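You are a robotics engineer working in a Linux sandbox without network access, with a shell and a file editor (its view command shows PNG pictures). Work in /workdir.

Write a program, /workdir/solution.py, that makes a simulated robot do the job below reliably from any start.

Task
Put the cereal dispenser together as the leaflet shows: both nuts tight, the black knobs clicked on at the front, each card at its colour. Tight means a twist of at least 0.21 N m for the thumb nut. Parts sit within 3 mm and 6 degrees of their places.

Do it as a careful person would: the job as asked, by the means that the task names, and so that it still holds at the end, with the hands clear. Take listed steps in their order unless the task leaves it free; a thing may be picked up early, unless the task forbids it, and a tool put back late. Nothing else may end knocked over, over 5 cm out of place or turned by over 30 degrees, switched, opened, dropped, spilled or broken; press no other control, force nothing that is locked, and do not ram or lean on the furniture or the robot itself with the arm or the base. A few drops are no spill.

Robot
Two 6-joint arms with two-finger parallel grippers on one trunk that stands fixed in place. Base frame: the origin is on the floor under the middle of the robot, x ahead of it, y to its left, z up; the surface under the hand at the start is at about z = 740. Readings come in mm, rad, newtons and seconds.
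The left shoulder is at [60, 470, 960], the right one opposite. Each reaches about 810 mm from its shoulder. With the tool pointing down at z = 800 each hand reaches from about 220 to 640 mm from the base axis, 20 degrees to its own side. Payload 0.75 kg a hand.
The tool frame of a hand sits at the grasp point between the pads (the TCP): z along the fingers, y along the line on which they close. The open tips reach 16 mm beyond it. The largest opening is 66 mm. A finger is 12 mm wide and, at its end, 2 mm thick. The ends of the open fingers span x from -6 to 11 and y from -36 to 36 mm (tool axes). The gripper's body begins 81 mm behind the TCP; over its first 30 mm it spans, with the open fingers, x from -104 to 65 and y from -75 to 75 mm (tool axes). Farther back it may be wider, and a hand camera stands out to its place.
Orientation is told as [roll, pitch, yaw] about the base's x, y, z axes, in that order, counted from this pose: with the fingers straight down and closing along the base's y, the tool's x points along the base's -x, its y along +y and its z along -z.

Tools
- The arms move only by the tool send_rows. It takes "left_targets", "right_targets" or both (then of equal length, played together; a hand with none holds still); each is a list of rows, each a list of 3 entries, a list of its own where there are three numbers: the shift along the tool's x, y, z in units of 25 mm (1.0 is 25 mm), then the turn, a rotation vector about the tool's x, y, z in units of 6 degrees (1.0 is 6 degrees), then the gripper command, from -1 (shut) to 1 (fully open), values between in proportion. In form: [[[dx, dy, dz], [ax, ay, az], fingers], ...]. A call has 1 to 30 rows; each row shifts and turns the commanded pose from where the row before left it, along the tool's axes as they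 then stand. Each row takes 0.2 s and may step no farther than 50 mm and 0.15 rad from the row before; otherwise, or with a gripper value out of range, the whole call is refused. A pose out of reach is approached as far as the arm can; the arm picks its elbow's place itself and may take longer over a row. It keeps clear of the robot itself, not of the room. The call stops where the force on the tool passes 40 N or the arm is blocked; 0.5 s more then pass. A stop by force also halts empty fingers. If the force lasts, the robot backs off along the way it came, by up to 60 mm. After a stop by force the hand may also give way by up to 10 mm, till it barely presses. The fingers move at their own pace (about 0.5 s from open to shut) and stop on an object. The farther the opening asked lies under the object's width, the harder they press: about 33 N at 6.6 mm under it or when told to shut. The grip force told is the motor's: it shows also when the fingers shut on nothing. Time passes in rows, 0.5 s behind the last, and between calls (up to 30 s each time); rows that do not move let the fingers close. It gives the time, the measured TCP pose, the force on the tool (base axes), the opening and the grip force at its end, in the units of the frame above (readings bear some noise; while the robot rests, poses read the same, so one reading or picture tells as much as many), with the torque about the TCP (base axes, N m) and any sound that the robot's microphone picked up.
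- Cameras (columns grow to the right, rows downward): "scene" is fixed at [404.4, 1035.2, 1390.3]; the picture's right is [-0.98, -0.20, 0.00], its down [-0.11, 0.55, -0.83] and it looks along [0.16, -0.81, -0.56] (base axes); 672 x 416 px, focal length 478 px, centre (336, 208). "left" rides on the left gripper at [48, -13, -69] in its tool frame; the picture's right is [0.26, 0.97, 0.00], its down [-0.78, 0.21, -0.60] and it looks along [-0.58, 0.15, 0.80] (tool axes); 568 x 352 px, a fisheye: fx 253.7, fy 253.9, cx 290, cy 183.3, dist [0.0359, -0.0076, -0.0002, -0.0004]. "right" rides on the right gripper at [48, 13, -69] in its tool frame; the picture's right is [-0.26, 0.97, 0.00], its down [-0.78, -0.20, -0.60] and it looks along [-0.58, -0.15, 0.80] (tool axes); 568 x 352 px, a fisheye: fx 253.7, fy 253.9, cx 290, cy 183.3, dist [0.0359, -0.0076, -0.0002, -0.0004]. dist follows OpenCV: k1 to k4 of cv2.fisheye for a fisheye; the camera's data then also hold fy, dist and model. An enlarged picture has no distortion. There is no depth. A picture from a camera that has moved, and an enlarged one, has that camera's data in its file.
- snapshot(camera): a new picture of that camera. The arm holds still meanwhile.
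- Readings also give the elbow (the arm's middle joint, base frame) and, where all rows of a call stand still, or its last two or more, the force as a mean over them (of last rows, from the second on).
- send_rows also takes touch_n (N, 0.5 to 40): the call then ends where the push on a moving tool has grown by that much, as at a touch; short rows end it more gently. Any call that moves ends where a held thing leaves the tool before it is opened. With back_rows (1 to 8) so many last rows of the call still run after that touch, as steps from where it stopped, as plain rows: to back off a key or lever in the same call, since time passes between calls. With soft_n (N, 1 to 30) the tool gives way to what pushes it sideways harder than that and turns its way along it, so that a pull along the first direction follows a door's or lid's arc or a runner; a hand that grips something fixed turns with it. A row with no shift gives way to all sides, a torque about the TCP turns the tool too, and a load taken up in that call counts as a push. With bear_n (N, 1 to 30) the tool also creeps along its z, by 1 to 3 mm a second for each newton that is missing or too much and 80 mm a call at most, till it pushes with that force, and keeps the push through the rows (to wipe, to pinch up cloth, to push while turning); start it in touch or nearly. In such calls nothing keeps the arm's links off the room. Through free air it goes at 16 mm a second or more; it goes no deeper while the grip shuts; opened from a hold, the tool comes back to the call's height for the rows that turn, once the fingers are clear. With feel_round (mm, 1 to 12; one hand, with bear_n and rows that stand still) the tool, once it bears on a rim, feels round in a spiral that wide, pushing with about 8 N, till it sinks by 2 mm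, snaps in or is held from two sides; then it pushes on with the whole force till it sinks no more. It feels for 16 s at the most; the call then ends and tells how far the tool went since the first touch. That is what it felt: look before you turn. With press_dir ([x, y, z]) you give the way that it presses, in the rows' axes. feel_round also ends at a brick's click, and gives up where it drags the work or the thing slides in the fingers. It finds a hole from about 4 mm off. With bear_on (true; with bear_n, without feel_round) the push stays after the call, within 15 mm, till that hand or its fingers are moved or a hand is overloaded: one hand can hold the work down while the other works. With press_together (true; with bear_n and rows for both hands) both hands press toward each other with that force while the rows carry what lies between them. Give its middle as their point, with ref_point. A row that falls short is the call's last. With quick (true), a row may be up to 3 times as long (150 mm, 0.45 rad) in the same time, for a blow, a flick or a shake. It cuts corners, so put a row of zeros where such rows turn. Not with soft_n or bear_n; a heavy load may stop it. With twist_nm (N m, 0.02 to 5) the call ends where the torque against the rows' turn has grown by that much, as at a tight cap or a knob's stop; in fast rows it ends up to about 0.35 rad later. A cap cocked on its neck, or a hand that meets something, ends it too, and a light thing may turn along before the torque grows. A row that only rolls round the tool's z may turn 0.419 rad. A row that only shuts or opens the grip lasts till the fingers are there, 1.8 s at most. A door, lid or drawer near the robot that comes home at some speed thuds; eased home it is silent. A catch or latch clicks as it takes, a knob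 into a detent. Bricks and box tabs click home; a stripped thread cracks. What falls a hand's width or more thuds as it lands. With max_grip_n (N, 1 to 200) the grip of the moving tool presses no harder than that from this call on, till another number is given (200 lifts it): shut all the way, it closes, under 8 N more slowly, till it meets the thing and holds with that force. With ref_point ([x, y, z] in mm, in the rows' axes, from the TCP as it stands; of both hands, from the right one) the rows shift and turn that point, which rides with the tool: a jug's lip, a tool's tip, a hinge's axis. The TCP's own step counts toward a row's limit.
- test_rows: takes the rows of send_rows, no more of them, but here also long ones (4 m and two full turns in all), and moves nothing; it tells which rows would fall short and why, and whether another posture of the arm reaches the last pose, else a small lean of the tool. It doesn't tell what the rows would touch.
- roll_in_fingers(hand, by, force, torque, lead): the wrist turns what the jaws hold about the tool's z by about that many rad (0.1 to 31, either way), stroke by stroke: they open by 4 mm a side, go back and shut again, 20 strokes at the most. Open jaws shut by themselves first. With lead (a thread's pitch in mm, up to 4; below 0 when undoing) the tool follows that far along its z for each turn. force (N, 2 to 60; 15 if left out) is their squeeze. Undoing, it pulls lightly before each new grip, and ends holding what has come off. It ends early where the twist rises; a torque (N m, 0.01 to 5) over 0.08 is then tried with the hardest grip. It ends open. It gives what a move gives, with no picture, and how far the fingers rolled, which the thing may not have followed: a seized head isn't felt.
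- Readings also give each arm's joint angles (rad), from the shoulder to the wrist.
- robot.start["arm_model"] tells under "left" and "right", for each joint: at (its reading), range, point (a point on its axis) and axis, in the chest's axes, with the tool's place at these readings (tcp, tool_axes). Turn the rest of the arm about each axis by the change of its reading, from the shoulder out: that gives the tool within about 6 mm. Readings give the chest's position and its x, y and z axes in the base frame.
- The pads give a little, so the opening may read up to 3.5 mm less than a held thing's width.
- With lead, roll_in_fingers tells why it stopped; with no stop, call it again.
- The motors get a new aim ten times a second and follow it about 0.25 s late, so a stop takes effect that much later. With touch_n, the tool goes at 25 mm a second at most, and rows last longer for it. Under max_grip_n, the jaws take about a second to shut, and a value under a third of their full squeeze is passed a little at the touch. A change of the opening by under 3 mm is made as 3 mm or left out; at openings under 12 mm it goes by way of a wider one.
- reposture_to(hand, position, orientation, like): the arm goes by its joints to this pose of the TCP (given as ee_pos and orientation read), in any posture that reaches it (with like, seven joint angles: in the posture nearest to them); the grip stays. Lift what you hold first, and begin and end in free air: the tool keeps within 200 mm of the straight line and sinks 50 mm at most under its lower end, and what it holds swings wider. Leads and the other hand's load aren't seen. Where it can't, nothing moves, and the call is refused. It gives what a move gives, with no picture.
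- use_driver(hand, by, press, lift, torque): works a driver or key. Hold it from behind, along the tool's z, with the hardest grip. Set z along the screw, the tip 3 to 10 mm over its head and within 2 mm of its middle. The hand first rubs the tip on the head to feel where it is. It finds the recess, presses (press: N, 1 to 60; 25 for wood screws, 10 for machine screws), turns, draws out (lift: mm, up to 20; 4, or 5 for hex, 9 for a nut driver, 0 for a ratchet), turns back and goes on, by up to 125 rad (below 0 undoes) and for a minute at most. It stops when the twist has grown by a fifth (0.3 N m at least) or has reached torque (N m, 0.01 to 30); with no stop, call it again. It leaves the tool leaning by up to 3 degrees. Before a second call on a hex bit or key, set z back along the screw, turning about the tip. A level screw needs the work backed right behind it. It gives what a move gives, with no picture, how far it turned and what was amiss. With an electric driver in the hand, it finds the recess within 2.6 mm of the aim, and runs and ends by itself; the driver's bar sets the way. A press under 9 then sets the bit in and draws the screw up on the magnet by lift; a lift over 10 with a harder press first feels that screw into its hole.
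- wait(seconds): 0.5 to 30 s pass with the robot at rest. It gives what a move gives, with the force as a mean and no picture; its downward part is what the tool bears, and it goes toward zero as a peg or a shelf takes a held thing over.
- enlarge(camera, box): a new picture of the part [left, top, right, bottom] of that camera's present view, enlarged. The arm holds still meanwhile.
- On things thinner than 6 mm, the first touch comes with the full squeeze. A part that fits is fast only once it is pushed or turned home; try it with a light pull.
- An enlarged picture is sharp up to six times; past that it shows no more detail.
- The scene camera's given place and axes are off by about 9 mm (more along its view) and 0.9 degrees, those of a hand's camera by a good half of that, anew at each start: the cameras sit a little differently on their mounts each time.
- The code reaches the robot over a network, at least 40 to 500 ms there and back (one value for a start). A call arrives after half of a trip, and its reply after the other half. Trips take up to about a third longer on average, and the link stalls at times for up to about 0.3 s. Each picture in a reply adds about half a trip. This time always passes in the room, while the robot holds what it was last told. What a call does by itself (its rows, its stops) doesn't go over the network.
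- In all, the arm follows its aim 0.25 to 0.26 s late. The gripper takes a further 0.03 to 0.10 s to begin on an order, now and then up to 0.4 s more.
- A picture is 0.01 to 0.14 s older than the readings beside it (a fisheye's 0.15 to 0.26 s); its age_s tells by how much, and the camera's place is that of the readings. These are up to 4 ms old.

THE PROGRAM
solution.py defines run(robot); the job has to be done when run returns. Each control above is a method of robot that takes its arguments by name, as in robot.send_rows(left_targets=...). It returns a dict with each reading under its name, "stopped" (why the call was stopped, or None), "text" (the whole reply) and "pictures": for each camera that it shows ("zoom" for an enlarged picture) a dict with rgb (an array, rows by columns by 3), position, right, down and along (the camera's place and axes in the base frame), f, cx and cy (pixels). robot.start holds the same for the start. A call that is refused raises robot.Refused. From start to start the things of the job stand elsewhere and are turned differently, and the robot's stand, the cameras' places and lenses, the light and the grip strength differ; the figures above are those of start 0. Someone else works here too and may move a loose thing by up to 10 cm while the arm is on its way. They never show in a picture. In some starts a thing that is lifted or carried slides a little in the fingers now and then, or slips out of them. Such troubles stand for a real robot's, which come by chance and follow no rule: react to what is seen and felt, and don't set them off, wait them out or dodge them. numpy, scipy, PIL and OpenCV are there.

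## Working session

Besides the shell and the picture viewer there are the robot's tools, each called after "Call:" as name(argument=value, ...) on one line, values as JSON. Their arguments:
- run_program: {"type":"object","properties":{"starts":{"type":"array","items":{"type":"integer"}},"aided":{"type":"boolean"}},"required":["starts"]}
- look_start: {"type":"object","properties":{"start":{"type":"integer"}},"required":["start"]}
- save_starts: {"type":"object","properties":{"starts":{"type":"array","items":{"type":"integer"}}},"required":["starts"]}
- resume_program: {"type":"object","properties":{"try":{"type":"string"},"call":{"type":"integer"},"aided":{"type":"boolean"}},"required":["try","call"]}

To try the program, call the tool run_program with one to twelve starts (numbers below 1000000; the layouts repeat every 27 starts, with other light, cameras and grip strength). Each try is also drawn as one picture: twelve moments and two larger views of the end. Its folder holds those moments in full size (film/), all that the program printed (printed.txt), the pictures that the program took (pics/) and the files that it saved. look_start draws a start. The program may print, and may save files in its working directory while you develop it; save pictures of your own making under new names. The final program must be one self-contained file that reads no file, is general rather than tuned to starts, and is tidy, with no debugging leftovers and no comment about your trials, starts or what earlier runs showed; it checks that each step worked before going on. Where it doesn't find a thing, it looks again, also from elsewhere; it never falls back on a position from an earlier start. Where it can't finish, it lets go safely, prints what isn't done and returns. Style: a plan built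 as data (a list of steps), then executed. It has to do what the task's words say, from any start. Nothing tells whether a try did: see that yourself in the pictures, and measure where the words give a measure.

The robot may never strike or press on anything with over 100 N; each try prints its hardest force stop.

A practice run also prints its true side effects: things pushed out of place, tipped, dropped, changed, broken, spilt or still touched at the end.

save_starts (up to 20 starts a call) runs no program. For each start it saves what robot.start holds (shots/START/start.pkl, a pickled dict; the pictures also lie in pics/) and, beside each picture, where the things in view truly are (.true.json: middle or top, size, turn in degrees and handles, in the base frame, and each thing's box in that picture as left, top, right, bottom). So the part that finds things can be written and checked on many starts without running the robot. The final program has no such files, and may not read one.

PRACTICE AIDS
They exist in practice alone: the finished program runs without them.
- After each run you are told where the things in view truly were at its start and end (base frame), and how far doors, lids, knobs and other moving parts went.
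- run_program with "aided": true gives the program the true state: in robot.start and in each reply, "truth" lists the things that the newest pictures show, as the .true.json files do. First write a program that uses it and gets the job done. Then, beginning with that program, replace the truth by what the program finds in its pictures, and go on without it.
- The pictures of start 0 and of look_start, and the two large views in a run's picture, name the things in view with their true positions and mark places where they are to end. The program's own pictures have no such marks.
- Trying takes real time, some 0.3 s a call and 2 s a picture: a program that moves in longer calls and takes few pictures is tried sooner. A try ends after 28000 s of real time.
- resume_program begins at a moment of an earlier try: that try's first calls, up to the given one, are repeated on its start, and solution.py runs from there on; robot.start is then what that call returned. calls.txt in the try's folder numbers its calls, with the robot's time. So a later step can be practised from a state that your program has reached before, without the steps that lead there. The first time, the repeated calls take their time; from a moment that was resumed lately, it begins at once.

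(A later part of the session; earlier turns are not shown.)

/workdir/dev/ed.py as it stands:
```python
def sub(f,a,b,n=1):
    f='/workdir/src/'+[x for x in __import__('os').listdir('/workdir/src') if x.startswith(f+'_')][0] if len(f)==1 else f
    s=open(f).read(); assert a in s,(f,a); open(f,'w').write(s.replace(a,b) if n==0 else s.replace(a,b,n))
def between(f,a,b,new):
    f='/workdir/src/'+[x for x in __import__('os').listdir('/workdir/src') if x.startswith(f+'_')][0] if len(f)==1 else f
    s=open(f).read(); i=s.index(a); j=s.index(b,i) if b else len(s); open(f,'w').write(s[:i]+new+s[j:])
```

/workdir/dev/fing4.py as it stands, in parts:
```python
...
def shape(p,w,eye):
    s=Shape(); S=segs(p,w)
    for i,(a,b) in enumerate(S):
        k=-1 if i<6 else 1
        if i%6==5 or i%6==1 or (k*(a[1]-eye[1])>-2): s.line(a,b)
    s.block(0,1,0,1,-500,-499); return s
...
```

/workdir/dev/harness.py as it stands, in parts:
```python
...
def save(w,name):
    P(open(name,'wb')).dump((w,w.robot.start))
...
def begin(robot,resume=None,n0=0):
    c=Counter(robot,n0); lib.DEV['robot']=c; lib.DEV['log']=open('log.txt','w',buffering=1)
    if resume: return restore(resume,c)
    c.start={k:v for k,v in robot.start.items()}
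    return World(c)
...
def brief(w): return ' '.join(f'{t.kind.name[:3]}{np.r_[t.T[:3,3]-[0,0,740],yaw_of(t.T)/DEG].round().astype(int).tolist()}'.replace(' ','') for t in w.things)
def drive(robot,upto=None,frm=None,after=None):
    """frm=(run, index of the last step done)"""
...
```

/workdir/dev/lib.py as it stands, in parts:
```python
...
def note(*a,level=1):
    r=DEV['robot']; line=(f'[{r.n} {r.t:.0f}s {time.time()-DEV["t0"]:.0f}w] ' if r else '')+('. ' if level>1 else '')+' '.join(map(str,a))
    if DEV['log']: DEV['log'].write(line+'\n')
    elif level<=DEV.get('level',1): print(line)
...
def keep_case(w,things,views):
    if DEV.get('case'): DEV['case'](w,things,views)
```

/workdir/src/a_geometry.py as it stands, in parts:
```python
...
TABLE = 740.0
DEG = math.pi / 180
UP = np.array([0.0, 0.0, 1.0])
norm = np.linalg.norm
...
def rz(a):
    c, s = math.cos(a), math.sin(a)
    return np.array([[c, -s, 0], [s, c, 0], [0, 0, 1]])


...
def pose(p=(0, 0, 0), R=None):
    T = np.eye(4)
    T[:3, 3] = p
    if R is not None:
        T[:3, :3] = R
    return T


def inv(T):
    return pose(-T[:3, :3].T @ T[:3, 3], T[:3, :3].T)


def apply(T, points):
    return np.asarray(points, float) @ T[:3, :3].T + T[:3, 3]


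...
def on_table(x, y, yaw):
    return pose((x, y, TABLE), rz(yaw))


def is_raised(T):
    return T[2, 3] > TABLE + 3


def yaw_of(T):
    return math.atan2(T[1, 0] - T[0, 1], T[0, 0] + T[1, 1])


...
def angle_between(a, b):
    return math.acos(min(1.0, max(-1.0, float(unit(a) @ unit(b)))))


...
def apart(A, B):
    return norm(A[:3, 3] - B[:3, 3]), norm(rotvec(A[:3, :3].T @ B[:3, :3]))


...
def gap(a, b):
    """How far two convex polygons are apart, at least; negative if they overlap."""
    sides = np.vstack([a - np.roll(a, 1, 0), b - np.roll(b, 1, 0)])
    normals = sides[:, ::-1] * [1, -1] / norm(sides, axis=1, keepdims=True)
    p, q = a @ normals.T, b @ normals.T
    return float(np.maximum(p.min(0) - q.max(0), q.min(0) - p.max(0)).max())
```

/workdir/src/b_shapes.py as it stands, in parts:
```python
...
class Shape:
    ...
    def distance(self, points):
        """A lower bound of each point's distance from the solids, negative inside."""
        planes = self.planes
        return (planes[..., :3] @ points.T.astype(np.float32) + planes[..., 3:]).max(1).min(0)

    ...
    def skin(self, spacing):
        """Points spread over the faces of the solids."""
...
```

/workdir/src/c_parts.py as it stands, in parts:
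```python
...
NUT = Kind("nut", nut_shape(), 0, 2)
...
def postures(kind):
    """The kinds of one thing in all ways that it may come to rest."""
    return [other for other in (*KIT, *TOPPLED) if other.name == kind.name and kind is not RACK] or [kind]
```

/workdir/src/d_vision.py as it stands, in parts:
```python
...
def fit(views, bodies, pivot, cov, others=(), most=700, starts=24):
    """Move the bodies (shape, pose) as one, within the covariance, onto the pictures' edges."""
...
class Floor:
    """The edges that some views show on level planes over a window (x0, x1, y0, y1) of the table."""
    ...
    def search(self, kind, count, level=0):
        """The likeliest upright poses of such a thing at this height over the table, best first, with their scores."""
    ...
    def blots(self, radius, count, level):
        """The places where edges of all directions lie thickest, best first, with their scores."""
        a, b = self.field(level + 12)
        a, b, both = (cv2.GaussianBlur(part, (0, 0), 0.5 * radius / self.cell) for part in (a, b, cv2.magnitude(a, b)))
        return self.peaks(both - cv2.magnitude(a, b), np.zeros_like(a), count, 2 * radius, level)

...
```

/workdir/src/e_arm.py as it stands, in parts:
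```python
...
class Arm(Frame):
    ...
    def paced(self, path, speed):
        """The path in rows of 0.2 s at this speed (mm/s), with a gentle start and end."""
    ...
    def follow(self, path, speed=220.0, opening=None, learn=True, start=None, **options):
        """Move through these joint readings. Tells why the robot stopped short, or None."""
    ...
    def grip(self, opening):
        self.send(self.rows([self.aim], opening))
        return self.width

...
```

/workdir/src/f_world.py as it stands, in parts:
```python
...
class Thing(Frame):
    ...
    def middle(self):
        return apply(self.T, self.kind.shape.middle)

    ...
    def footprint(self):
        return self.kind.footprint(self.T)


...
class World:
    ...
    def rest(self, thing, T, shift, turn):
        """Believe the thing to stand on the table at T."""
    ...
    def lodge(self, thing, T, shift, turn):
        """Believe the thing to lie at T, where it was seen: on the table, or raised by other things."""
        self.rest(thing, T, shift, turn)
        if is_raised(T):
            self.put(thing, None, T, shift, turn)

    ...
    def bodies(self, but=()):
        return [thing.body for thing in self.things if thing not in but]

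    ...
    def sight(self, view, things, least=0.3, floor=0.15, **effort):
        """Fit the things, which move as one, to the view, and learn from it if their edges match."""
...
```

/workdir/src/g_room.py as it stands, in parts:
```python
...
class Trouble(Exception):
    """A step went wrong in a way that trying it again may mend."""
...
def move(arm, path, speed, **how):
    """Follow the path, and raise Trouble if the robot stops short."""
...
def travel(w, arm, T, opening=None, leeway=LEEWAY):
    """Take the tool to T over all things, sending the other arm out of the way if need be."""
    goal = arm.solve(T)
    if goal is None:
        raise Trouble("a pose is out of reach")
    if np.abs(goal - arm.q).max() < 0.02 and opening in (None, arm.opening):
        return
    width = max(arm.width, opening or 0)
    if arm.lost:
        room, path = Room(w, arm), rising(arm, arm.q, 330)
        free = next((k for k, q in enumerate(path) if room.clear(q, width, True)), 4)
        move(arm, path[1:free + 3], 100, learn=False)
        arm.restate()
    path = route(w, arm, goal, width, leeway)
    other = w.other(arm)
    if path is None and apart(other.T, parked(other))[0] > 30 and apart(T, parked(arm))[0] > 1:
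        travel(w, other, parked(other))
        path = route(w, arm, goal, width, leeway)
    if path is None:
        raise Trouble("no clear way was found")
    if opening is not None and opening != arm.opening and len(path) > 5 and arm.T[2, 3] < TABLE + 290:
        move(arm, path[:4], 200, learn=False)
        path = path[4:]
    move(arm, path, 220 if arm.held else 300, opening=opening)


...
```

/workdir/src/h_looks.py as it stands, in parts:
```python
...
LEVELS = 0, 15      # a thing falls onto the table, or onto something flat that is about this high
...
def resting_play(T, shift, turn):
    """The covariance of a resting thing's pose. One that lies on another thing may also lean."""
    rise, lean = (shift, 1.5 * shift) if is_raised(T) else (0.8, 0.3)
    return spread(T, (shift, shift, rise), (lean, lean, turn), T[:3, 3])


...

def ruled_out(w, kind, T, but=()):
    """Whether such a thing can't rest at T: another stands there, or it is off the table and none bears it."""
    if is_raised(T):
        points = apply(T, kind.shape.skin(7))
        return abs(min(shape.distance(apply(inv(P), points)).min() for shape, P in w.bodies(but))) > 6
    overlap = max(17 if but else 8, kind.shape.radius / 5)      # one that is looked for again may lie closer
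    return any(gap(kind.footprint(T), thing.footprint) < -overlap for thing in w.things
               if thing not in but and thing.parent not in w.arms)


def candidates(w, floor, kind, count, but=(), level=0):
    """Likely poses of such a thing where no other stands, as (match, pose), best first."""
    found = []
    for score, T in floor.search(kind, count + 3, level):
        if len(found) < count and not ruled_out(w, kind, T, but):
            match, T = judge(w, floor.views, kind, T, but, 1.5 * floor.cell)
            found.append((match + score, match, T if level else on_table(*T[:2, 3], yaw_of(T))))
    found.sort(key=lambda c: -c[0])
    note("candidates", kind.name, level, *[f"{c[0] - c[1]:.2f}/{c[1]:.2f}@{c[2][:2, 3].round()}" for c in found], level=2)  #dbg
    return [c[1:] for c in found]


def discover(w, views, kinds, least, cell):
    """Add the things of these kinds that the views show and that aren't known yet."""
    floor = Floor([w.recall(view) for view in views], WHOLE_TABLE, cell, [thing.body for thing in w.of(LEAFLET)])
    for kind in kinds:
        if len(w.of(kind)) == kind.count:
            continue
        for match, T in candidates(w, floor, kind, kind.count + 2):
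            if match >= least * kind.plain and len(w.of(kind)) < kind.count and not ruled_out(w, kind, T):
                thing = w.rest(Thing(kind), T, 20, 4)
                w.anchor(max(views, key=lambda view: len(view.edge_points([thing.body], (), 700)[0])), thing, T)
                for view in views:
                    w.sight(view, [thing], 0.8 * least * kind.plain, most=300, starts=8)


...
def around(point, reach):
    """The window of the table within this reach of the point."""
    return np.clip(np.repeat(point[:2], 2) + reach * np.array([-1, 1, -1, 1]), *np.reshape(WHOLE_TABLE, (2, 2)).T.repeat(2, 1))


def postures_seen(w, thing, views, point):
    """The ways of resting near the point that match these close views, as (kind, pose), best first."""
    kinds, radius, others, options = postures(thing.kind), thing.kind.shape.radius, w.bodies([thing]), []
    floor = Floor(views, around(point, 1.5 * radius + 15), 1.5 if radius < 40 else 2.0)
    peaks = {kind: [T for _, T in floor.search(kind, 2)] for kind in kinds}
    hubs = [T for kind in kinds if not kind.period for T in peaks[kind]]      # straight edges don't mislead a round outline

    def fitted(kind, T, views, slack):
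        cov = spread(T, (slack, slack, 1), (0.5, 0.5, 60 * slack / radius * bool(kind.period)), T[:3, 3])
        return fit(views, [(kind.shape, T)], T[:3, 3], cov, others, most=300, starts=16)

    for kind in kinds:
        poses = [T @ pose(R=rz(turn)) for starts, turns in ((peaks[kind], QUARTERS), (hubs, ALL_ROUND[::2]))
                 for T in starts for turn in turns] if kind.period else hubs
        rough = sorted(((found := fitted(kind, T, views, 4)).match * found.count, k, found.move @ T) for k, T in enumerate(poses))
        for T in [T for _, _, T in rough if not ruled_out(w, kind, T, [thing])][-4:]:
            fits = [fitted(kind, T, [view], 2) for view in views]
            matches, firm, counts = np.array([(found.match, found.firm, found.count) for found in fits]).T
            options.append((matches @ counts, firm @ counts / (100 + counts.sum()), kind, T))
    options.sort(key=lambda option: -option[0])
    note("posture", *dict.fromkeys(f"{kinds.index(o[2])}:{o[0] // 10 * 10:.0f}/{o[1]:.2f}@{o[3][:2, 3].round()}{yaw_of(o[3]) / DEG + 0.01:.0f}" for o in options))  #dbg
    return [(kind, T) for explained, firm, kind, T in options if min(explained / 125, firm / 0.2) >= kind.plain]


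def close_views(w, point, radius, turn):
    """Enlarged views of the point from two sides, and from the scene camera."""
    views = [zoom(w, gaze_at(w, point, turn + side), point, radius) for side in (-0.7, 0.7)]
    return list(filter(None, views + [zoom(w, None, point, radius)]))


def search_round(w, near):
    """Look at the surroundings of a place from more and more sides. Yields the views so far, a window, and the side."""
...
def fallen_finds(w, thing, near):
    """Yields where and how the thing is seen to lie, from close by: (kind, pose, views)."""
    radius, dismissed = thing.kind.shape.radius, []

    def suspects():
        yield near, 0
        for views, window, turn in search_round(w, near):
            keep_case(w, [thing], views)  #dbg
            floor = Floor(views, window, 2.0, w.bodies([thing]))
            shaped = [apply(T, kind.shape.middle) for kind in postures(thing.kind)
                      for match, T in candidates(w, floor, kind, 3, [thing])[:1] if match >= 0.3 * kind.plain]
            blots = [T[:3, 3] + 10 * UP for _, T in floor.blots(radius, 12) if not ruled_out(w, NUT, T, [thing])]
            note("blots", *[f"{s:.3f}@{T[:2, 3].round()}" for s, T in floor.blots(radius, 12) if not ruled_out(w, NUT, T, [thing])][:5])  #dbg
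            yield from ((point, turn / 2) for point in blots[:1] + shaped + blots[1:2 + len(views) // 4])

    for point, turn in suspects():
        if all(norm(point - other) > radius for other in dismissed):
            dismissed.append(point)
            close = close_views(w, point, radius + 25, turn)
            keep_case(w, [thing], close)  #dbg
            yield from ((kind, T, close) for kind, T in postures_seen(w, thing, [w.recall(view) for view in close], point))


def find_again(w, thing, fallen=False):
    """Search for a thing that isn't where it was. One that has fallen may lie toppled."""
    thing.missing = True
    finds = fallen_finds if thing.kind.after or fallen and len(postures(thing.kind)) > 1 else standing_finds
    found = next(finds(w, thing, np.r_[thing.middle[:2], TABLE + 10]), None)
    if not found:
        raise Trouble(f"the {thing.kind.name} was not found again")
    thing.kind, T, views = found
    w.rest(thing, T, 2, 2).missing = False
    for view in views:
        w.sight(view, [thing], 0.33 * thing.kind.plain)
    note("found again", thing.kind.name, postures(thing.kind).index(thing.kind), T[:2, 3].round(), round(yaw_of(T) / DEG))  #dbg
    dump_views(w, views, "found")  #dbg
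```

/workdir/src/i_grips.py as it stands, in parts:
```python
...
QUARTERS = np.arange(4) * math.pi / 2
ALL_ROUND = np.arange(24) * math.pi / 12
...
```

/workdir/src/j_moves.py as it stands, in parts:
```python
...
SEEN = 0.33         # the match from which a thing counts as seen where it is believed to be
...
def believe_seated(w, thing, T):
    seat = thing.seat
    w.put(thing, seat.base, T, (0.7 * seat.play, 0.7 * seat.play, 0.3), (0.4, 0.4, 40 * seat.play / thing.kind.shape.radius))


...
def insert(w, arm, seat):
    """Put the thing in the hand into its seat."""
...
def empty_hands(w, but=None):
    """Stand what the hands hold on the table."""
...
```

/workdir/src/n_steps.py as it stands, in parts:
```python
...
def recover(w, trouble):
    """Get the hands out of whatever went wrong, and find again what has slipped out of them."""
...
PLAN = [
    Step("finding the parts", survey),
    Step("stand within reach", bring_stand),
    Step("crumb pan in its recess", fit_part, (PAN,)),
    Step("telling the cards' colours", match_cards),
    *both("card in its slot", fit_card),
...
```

```bash
cd /workdir/dev && python3 - <<'E'
from ed import *
between('h','def ruled_out(','def candidates(','''def can_rest(w, kind, T, but=()):
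    """Whether such a thing could rest at T: where no other stands, or raised by one."""
    if is_raised(T):
        points = apply(T, kind.shape.skin(7))
        return abs(min(shape.distance(apply(inv(P), points)).min() for shape, P in w.bodies(but))) < 6
    overlap = max(17 if but else 8, kind.shape.radius / 5)      # one that is looked for again may lie closer
    return all(gap(kind.footprint(T), thing.footprint) >= -overlap for thing in w.things
               if thing not in but and thing.parent not in w.arms)


''')
sub('h','not ruled_out(','can_rest(',0)
sub('h','T if level else on_table(*T[:2, 3], yaw_of(T))','T')
between('h','def postures_seen(','def close_views(','''def postures_seen(w, thing, views, point):
    """The ways of resting near the point that match these close views, as (kind, pose), best first."""
    kinds, radius, others, options = postures(thing.kind), thing.kind.shape.radius, w.bodies([thing]), []
    floor = Floor(views, around(point, 1.5 * radius + 15), 1.5 if radius < 40 else 2.0)

    def fitted(kind, T, views, slack):
        cov = resting_play(T, slack, 60 * slack / radius * bool(kind.period))
        return fit(views, [(kind.shape, T)], T[:3, 3], cov, others, most=300, starts=16)

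    for level in LEVELS:
        peaks = {kind: [T for _, T in floor.search(kind, 2, level)] for kind in kinds}
        hubs = [T for kind in kinds if not kind.period for T in peaks[kind]]      # straight edges don't mislead a round outline
        for kind in kinds:
            poses = [T @ pose(R=rz(turn)) for starts, turns in ((peaks[kind], QUARTERS), (hubs, ALL_ROUND[::2]))
                     for T in starts for turn in turns] if kind.period else hubs
            rough = sorted(((found := fitted(kind, T, views, 4)).match * found.count, k, found.move @ T)
                           for k, T in enumerate(poses) if not level or can_rest(w, kind, T, [thing]))
            for T in [T for _, _, T in rough if can_rest(w, kind, T, [thing])][-4:]:
                fits = [fitted(kind, T, [view], 2) for view in views]
                matches, firm, counts = np.array([(found.match, found.firm, found.count) for found in fits]).T
                trust = 0.85 if level else 1.0      # with more play, chance edges match better
                options.append((trust * matches @ counts, trust * firm @ counts / (100 + counts.sum()), kind, T))
    options.sort(key=lambda option: -option[0])
    note("posture", *list(dict.fromkeys(f"{kinds.index(o[2])}:{o[0] // 10 * 10:.0f}/{o[1]:.2f}@{(o[3][:3, 3] - TABLE * UP).round().astype(int)}{yaw_of(o[3]) / DEG + 0.01:.0f}" for o in options))[:5])  #dbg
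    return [(kind, T) for explained, firm, kind, T in options if min(explained / 125, firm / 0.2) >= kind.plain]


''')
between('h','    def suspects():','    for point, turn in suspects():','''    def suspects():
        yield near, 0
        for views, window, turn in search_round(w, near):
            keep_case(w, [thing], views)  #dbg
            floor = Floor(views, window, 2.0, w.bodies([thing]))
            shaped = sorted((-match, *apply(T, kind.shape.middle)) for kind in postures(thing.kind) for level in LEVELS
                            for match, T in candidates(w, floor, kind, 3, [thing], level)[:1] if match >= 0.3 * kind.plain)
            low, high = ([T[:3, 3] + 10 * UP for _, T in floor.blots(radius, 12, level) if can_rest(w, NUT, T, [thing])]
                         for level in LEVELS)
            note("suspects", np.round(low[:3]).tolist(), np.round(high[:3]).tolist(), np.round(shaped, 2).tolist())  #dbg
            more = len(views) // 4
            for point in low[:1] + [np.array(found[1:]) for found in shaped] + high[:1 + more] + low[1:2 + more]:
                yield point, turn / 2

''')
between('h','def find_again(','    for view in views:\n        w.sight(view, [thing], 0.33','''def find_again(w, thing, fallen=False):
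    """Search for a thing that isn't where it was. One that has fallen may lie toppled, or on another."""
    thing.missing = True
    near = np.r_[thing.middle[:2], TABLE + 10]
    searches = [fallen_finds] if thing.kind.after or fallen and len(postures(thing.kind)) > 1 else [standing_finds, fallen_finds]
    found = next((found for search in searches for found in search(w, thing, near)), None)
    if not found:
        raise Trouble(f"the {thing.kind.name} was not found again")
    thing.kind, T, views = found
    w.lodge(thing, T, 2, 2)
    thing.missing = False
''')
sub('h','T[:2, 3].round(), round(yaw_of(T) / DEG))  #dbg','(thing.T[:3, 3] - TABLE * UP).round(), round(yaw_of(T) / DEG), "lean", round(angle_between(thing.T[:3, 2], UP) / DEG))  #dbg')
sub('g','move(arm, path, 220 if arm.held else 300','move(arm, path, 150 if arm.held else 300')
E
sed -n '/^def standing_finds/,$p' ../src/h_looks.py | grep -v '#dbg'
```

```text
def standing_finds(w, thing, near):
    """Yields where the thing is seen to stand as it did: (kind, pose, views)."""
    for views, window, _ in search_round(w, near):
        floor = Floor(views, window, 2.0, [t.body for t in w.of(LEAFLET)])
        for match, T in candidates(w, floor, thing.kind, 3, [thing, *w.riding(thing)])[:1]:
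            if match >= 0.38 * thing.kind.plain:
                yield thing.kind, T, views


def fallen_finds(w, thing, near):
    """Yields where and how the thing is seen to lie, from close by: (kind, pose, views)."""
    radius, dismissed = thing.kind.shape.radius, []

    def suspects():
        yield near, 0
        for views, window, turn in search_round(w, near):
            floor = Floor(views, window, 2.0, w.bodies([thing]))
            shaped = sorted((-match, *apply(T, kind.shape.middle)) for kind in postures(thing.kind) for level in LEVELS
                            for match, T in candidates(w, floor, kind, 3, [thing], level)[:1] if match >= 0.3 * kind.plain)
            low, high = ([T[:3, 3] + 10 * UP for _, T in floor.blots(radius, 12, level) if can_rest(w, NUT, T, [thing])]
                         for level in LEVELS)
            more = len(views) // 4
            for point in low[:1] + [np.array(found[1:]) for found in shaped] + high[:1 + more] + low[1:2 + more]:
                yield point, turn / 2

    for point, turn in suspects():
        if all(norm(point - other) > radius for other in dismissed):
            dismissed.append(point)
            close = close_views(w, point, radius + 25, turn)
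            yield from ((kind, T, close) for kind, T in postures_seen(w, thing, [w.recall(view) for view in close], point))


def find_again(w, thing, fallen=False):
    """Search for a thing that isn't where it was. One that has fallen may lie toppled, or on another."""
    thing.missing = True
    near = np.r_[thing.middle[:2], TABLE + 10]
    searches = [fallen_finds] if thing.kind.after or fallen and len(postures(thing.kind)) > 1 else [standing_finds, fallen_finds]
    found = next((found for search in searches for found in search(w, thing, near)), None)
    if not found:
        raise Trouble(f"the {thing.kind.name} was not found again")
    thing.kind, T, views = found
    w.lodge(thing, T, 2, 2)
    thing.missing = False
    for view in views:
        w.sight(view, [thing], 0.33 * thing.kind.plain)
```

```bash
cd /workdir/dev && python3 - <<'E'
from ed import *
between('j','''    if match < SEEN:
        with contextlib.suppress(Trouble):
            find_again(w, thing, fallen=True)''','''    raise Trouble(f"the {thing.kind.name} doesn't sit in its place")''','''    if match < SEEN:
        with contextlib.suppress(Trouble):
            find_again(w, thing, fallen=True)
        if thing.missing or apart(thing.T, seat.T)[0] < 3:      # it was seen seated in the hand, and lies nowhere else
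            thing.seat, thing.missing, thing.done = seat, False, True
            believe_seated(w, thing, seat.T)
            return
''')
E
cat > slip.py <<'E'
"""Practice only: lets carried parts go in mid-carry, to exercise the recovery."""
from harness import *
NM={'nut':'thumb nut','knob':'wheel knob','chute':'cereal chute','hopper':'cereal hopper','lid':'hopper lid','wheel':'paddle wheel','pan':'crumb pan','bridge':'bridge board','card':'name card'}
def inject(names,seed,lo=4,hi=14):
    rng=np.random.default_rng(seed); plain=lib.move
    def move(arm,path,speed,**how):
        t=arm.held
        if not (t and path is not None and speed==150 and t.kind.name in names and not getattr(t,'dropped',0) and any(f.name in('bring_over',) for f in traceback.extract_stack())): return plain(arm,path,speed,**how)
        qs=arm.paced(np.array([arm.q,*path]),speed)
        if len(qs)<lo+5: return plain(arm,path,speed,**how)
        k=int(rng.integers(lo,min(hi,len(qs)-4)+1)); t.dropped=1
        rows=arm.rows
        arm.paced=lambda *a:qs[:k+1]
        arm.rows=lambda *a:[[r[0],r[1],1.0 if i>=k else r[2]] for i,r in enumerate(rows(*a))]
        arm.follow(qs[:k+1],speed,learn=False)
        del arm.paced,arm.rows
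        arm.rest(2); arm.grip(0); p=t.middle; r=arm.robot
        r.snapshot(camera=arm.side); T=list(r.truth); r.snapshot(camera='scene'); T+=r.truth
        u=min((u for u in T if u['name']==NM[t.kind.name]),key=lambda u:norm(np.array(u['centre'][:2])-p[:2]),default=None)
        note('DROP',t.kind.name,f'row {k}/{len(qs)} from',p.round(),'to',u and (u['centre'],u['yaw'],u['tilt'],u['foot_top_z']))
        raise Trouble('dropped')
    lib.move=move
E
cat > ../solution.py <<'E'
import sys
sys.path.insert(0,'/workdir/dev')
from slip import *
def run(robot):
    s=int(re.search(r'start(\d+)',os.getcwd()).group(1))
    names,frm,upto=[(('nut',),6,9),(('chute','wheel'),10,15),(('hopper','lid'),16,21),(('nut',),6,9),(('knob',),14,17),(('pan','bridge'),1,7)][s%6]
    inject(names,s)
    lib.print=lambda *a:note('SAY',*a)
    drive(robot,upto=upto)
E
ls ../runs/049_start8[4-9]/state_{1,6,10,14,16}_* ../runs/049_start9*/state_{1,6,10,14,16}_* | sed 's/.*start//; s/state_//; s/.pkl//' | tr '\n' ' '
```

```text
84/10_686 84/14_846 84/16_1000 84/1_225 84/6_388 85/10_792 85/14_982 85/16_1104 85/1_293 85/6_473 86/10_754 86/14_917 86/16_1050 86/1_289 86/6_479 87/10_648 87/14_787 87/16_919 87/1_169 87/6_346 88/10_712 88/14_868 88/16_989 88/1_178 88/6_414 89/10_666 89/14_822 89/16_945 89/1_204 89/6_387 90/10_648 90/14_783 90/16_903 90/1_223 90/6_387 91/10_669 91/14_812 91/16_931 91/1_242 91/6_403 92/10_638 92/14_782 92/16_897 92/1_223 92/6_379 93/10_593 93/14_755 93/16_863 93/1_120 93/6_293 94/10_737 94/14_881 94/16_992 94/1_244 94/6_473 95/10_611 95/14_768 95/16_882 95/1_168 95/6_340 
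```

```bash
cd /workdir/dev && cat >> slip.py <<'E'
def campaign(robot,names):
    s=int(re.search(r'start(\d+)',os.getcwd()).group(1))
    inject(names,s); lib.print=lambda *a:note('SAY',*a)
    w=begin(robot)
    try:
        for k,step in enumerate(lib.PLAN[:-1]):
            if 'tight' in step.name: continue
            note('STEP',k,step.name); last=None; said=[]
            for _ in range(8):
                try:
                    if last: recover(w,last)
                    step.action(w,*step.details); last=None; break
                except (Trouble,w.robot.Refused) as e:
                    note('SAY',step.name,e); last=e; said.append(str(e))
                    if str(e)=='dropped': save(w,f'drop_{k}_{w.robot.n}.pkl')
                    if 'not found again' in str(e) or said.count(str(e))>2: break
            if last:
                note('FAILED',k,step.name); save(w,f'fail_{k}_{w.robot.n}.pkl')
                bad=[t for t in w.things if getattr(t,'dropped',0) and not t.done]
                if not bad or bad[0].kind.name not in ('nut','knob','pan','lid'): break
                empty_hands(w); w.things.remove(bad[0])
            save(w,f'state_{k}_{w.robot.n}.pkl')
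    except Exception: note('ERROR',traceback.format_exc())
    note('END',brief(w))
E
cat > ../solution.py <<'E'
import sys
sys.path.insert(0,'/workdir/dev')
from slip import *
def run(robot):
    s=int(re.search(r'start(\d+)',os.getcwd()).group(1))
    campaign(robot,('nut','knob','hopper','lid')+[('pan','wheel'),('bridge',),('chute',)][s%3])
E
python3 -c "import slip"; rm -rf ../runs/03[0-6]_*/pics
```

```text
(no output)
```

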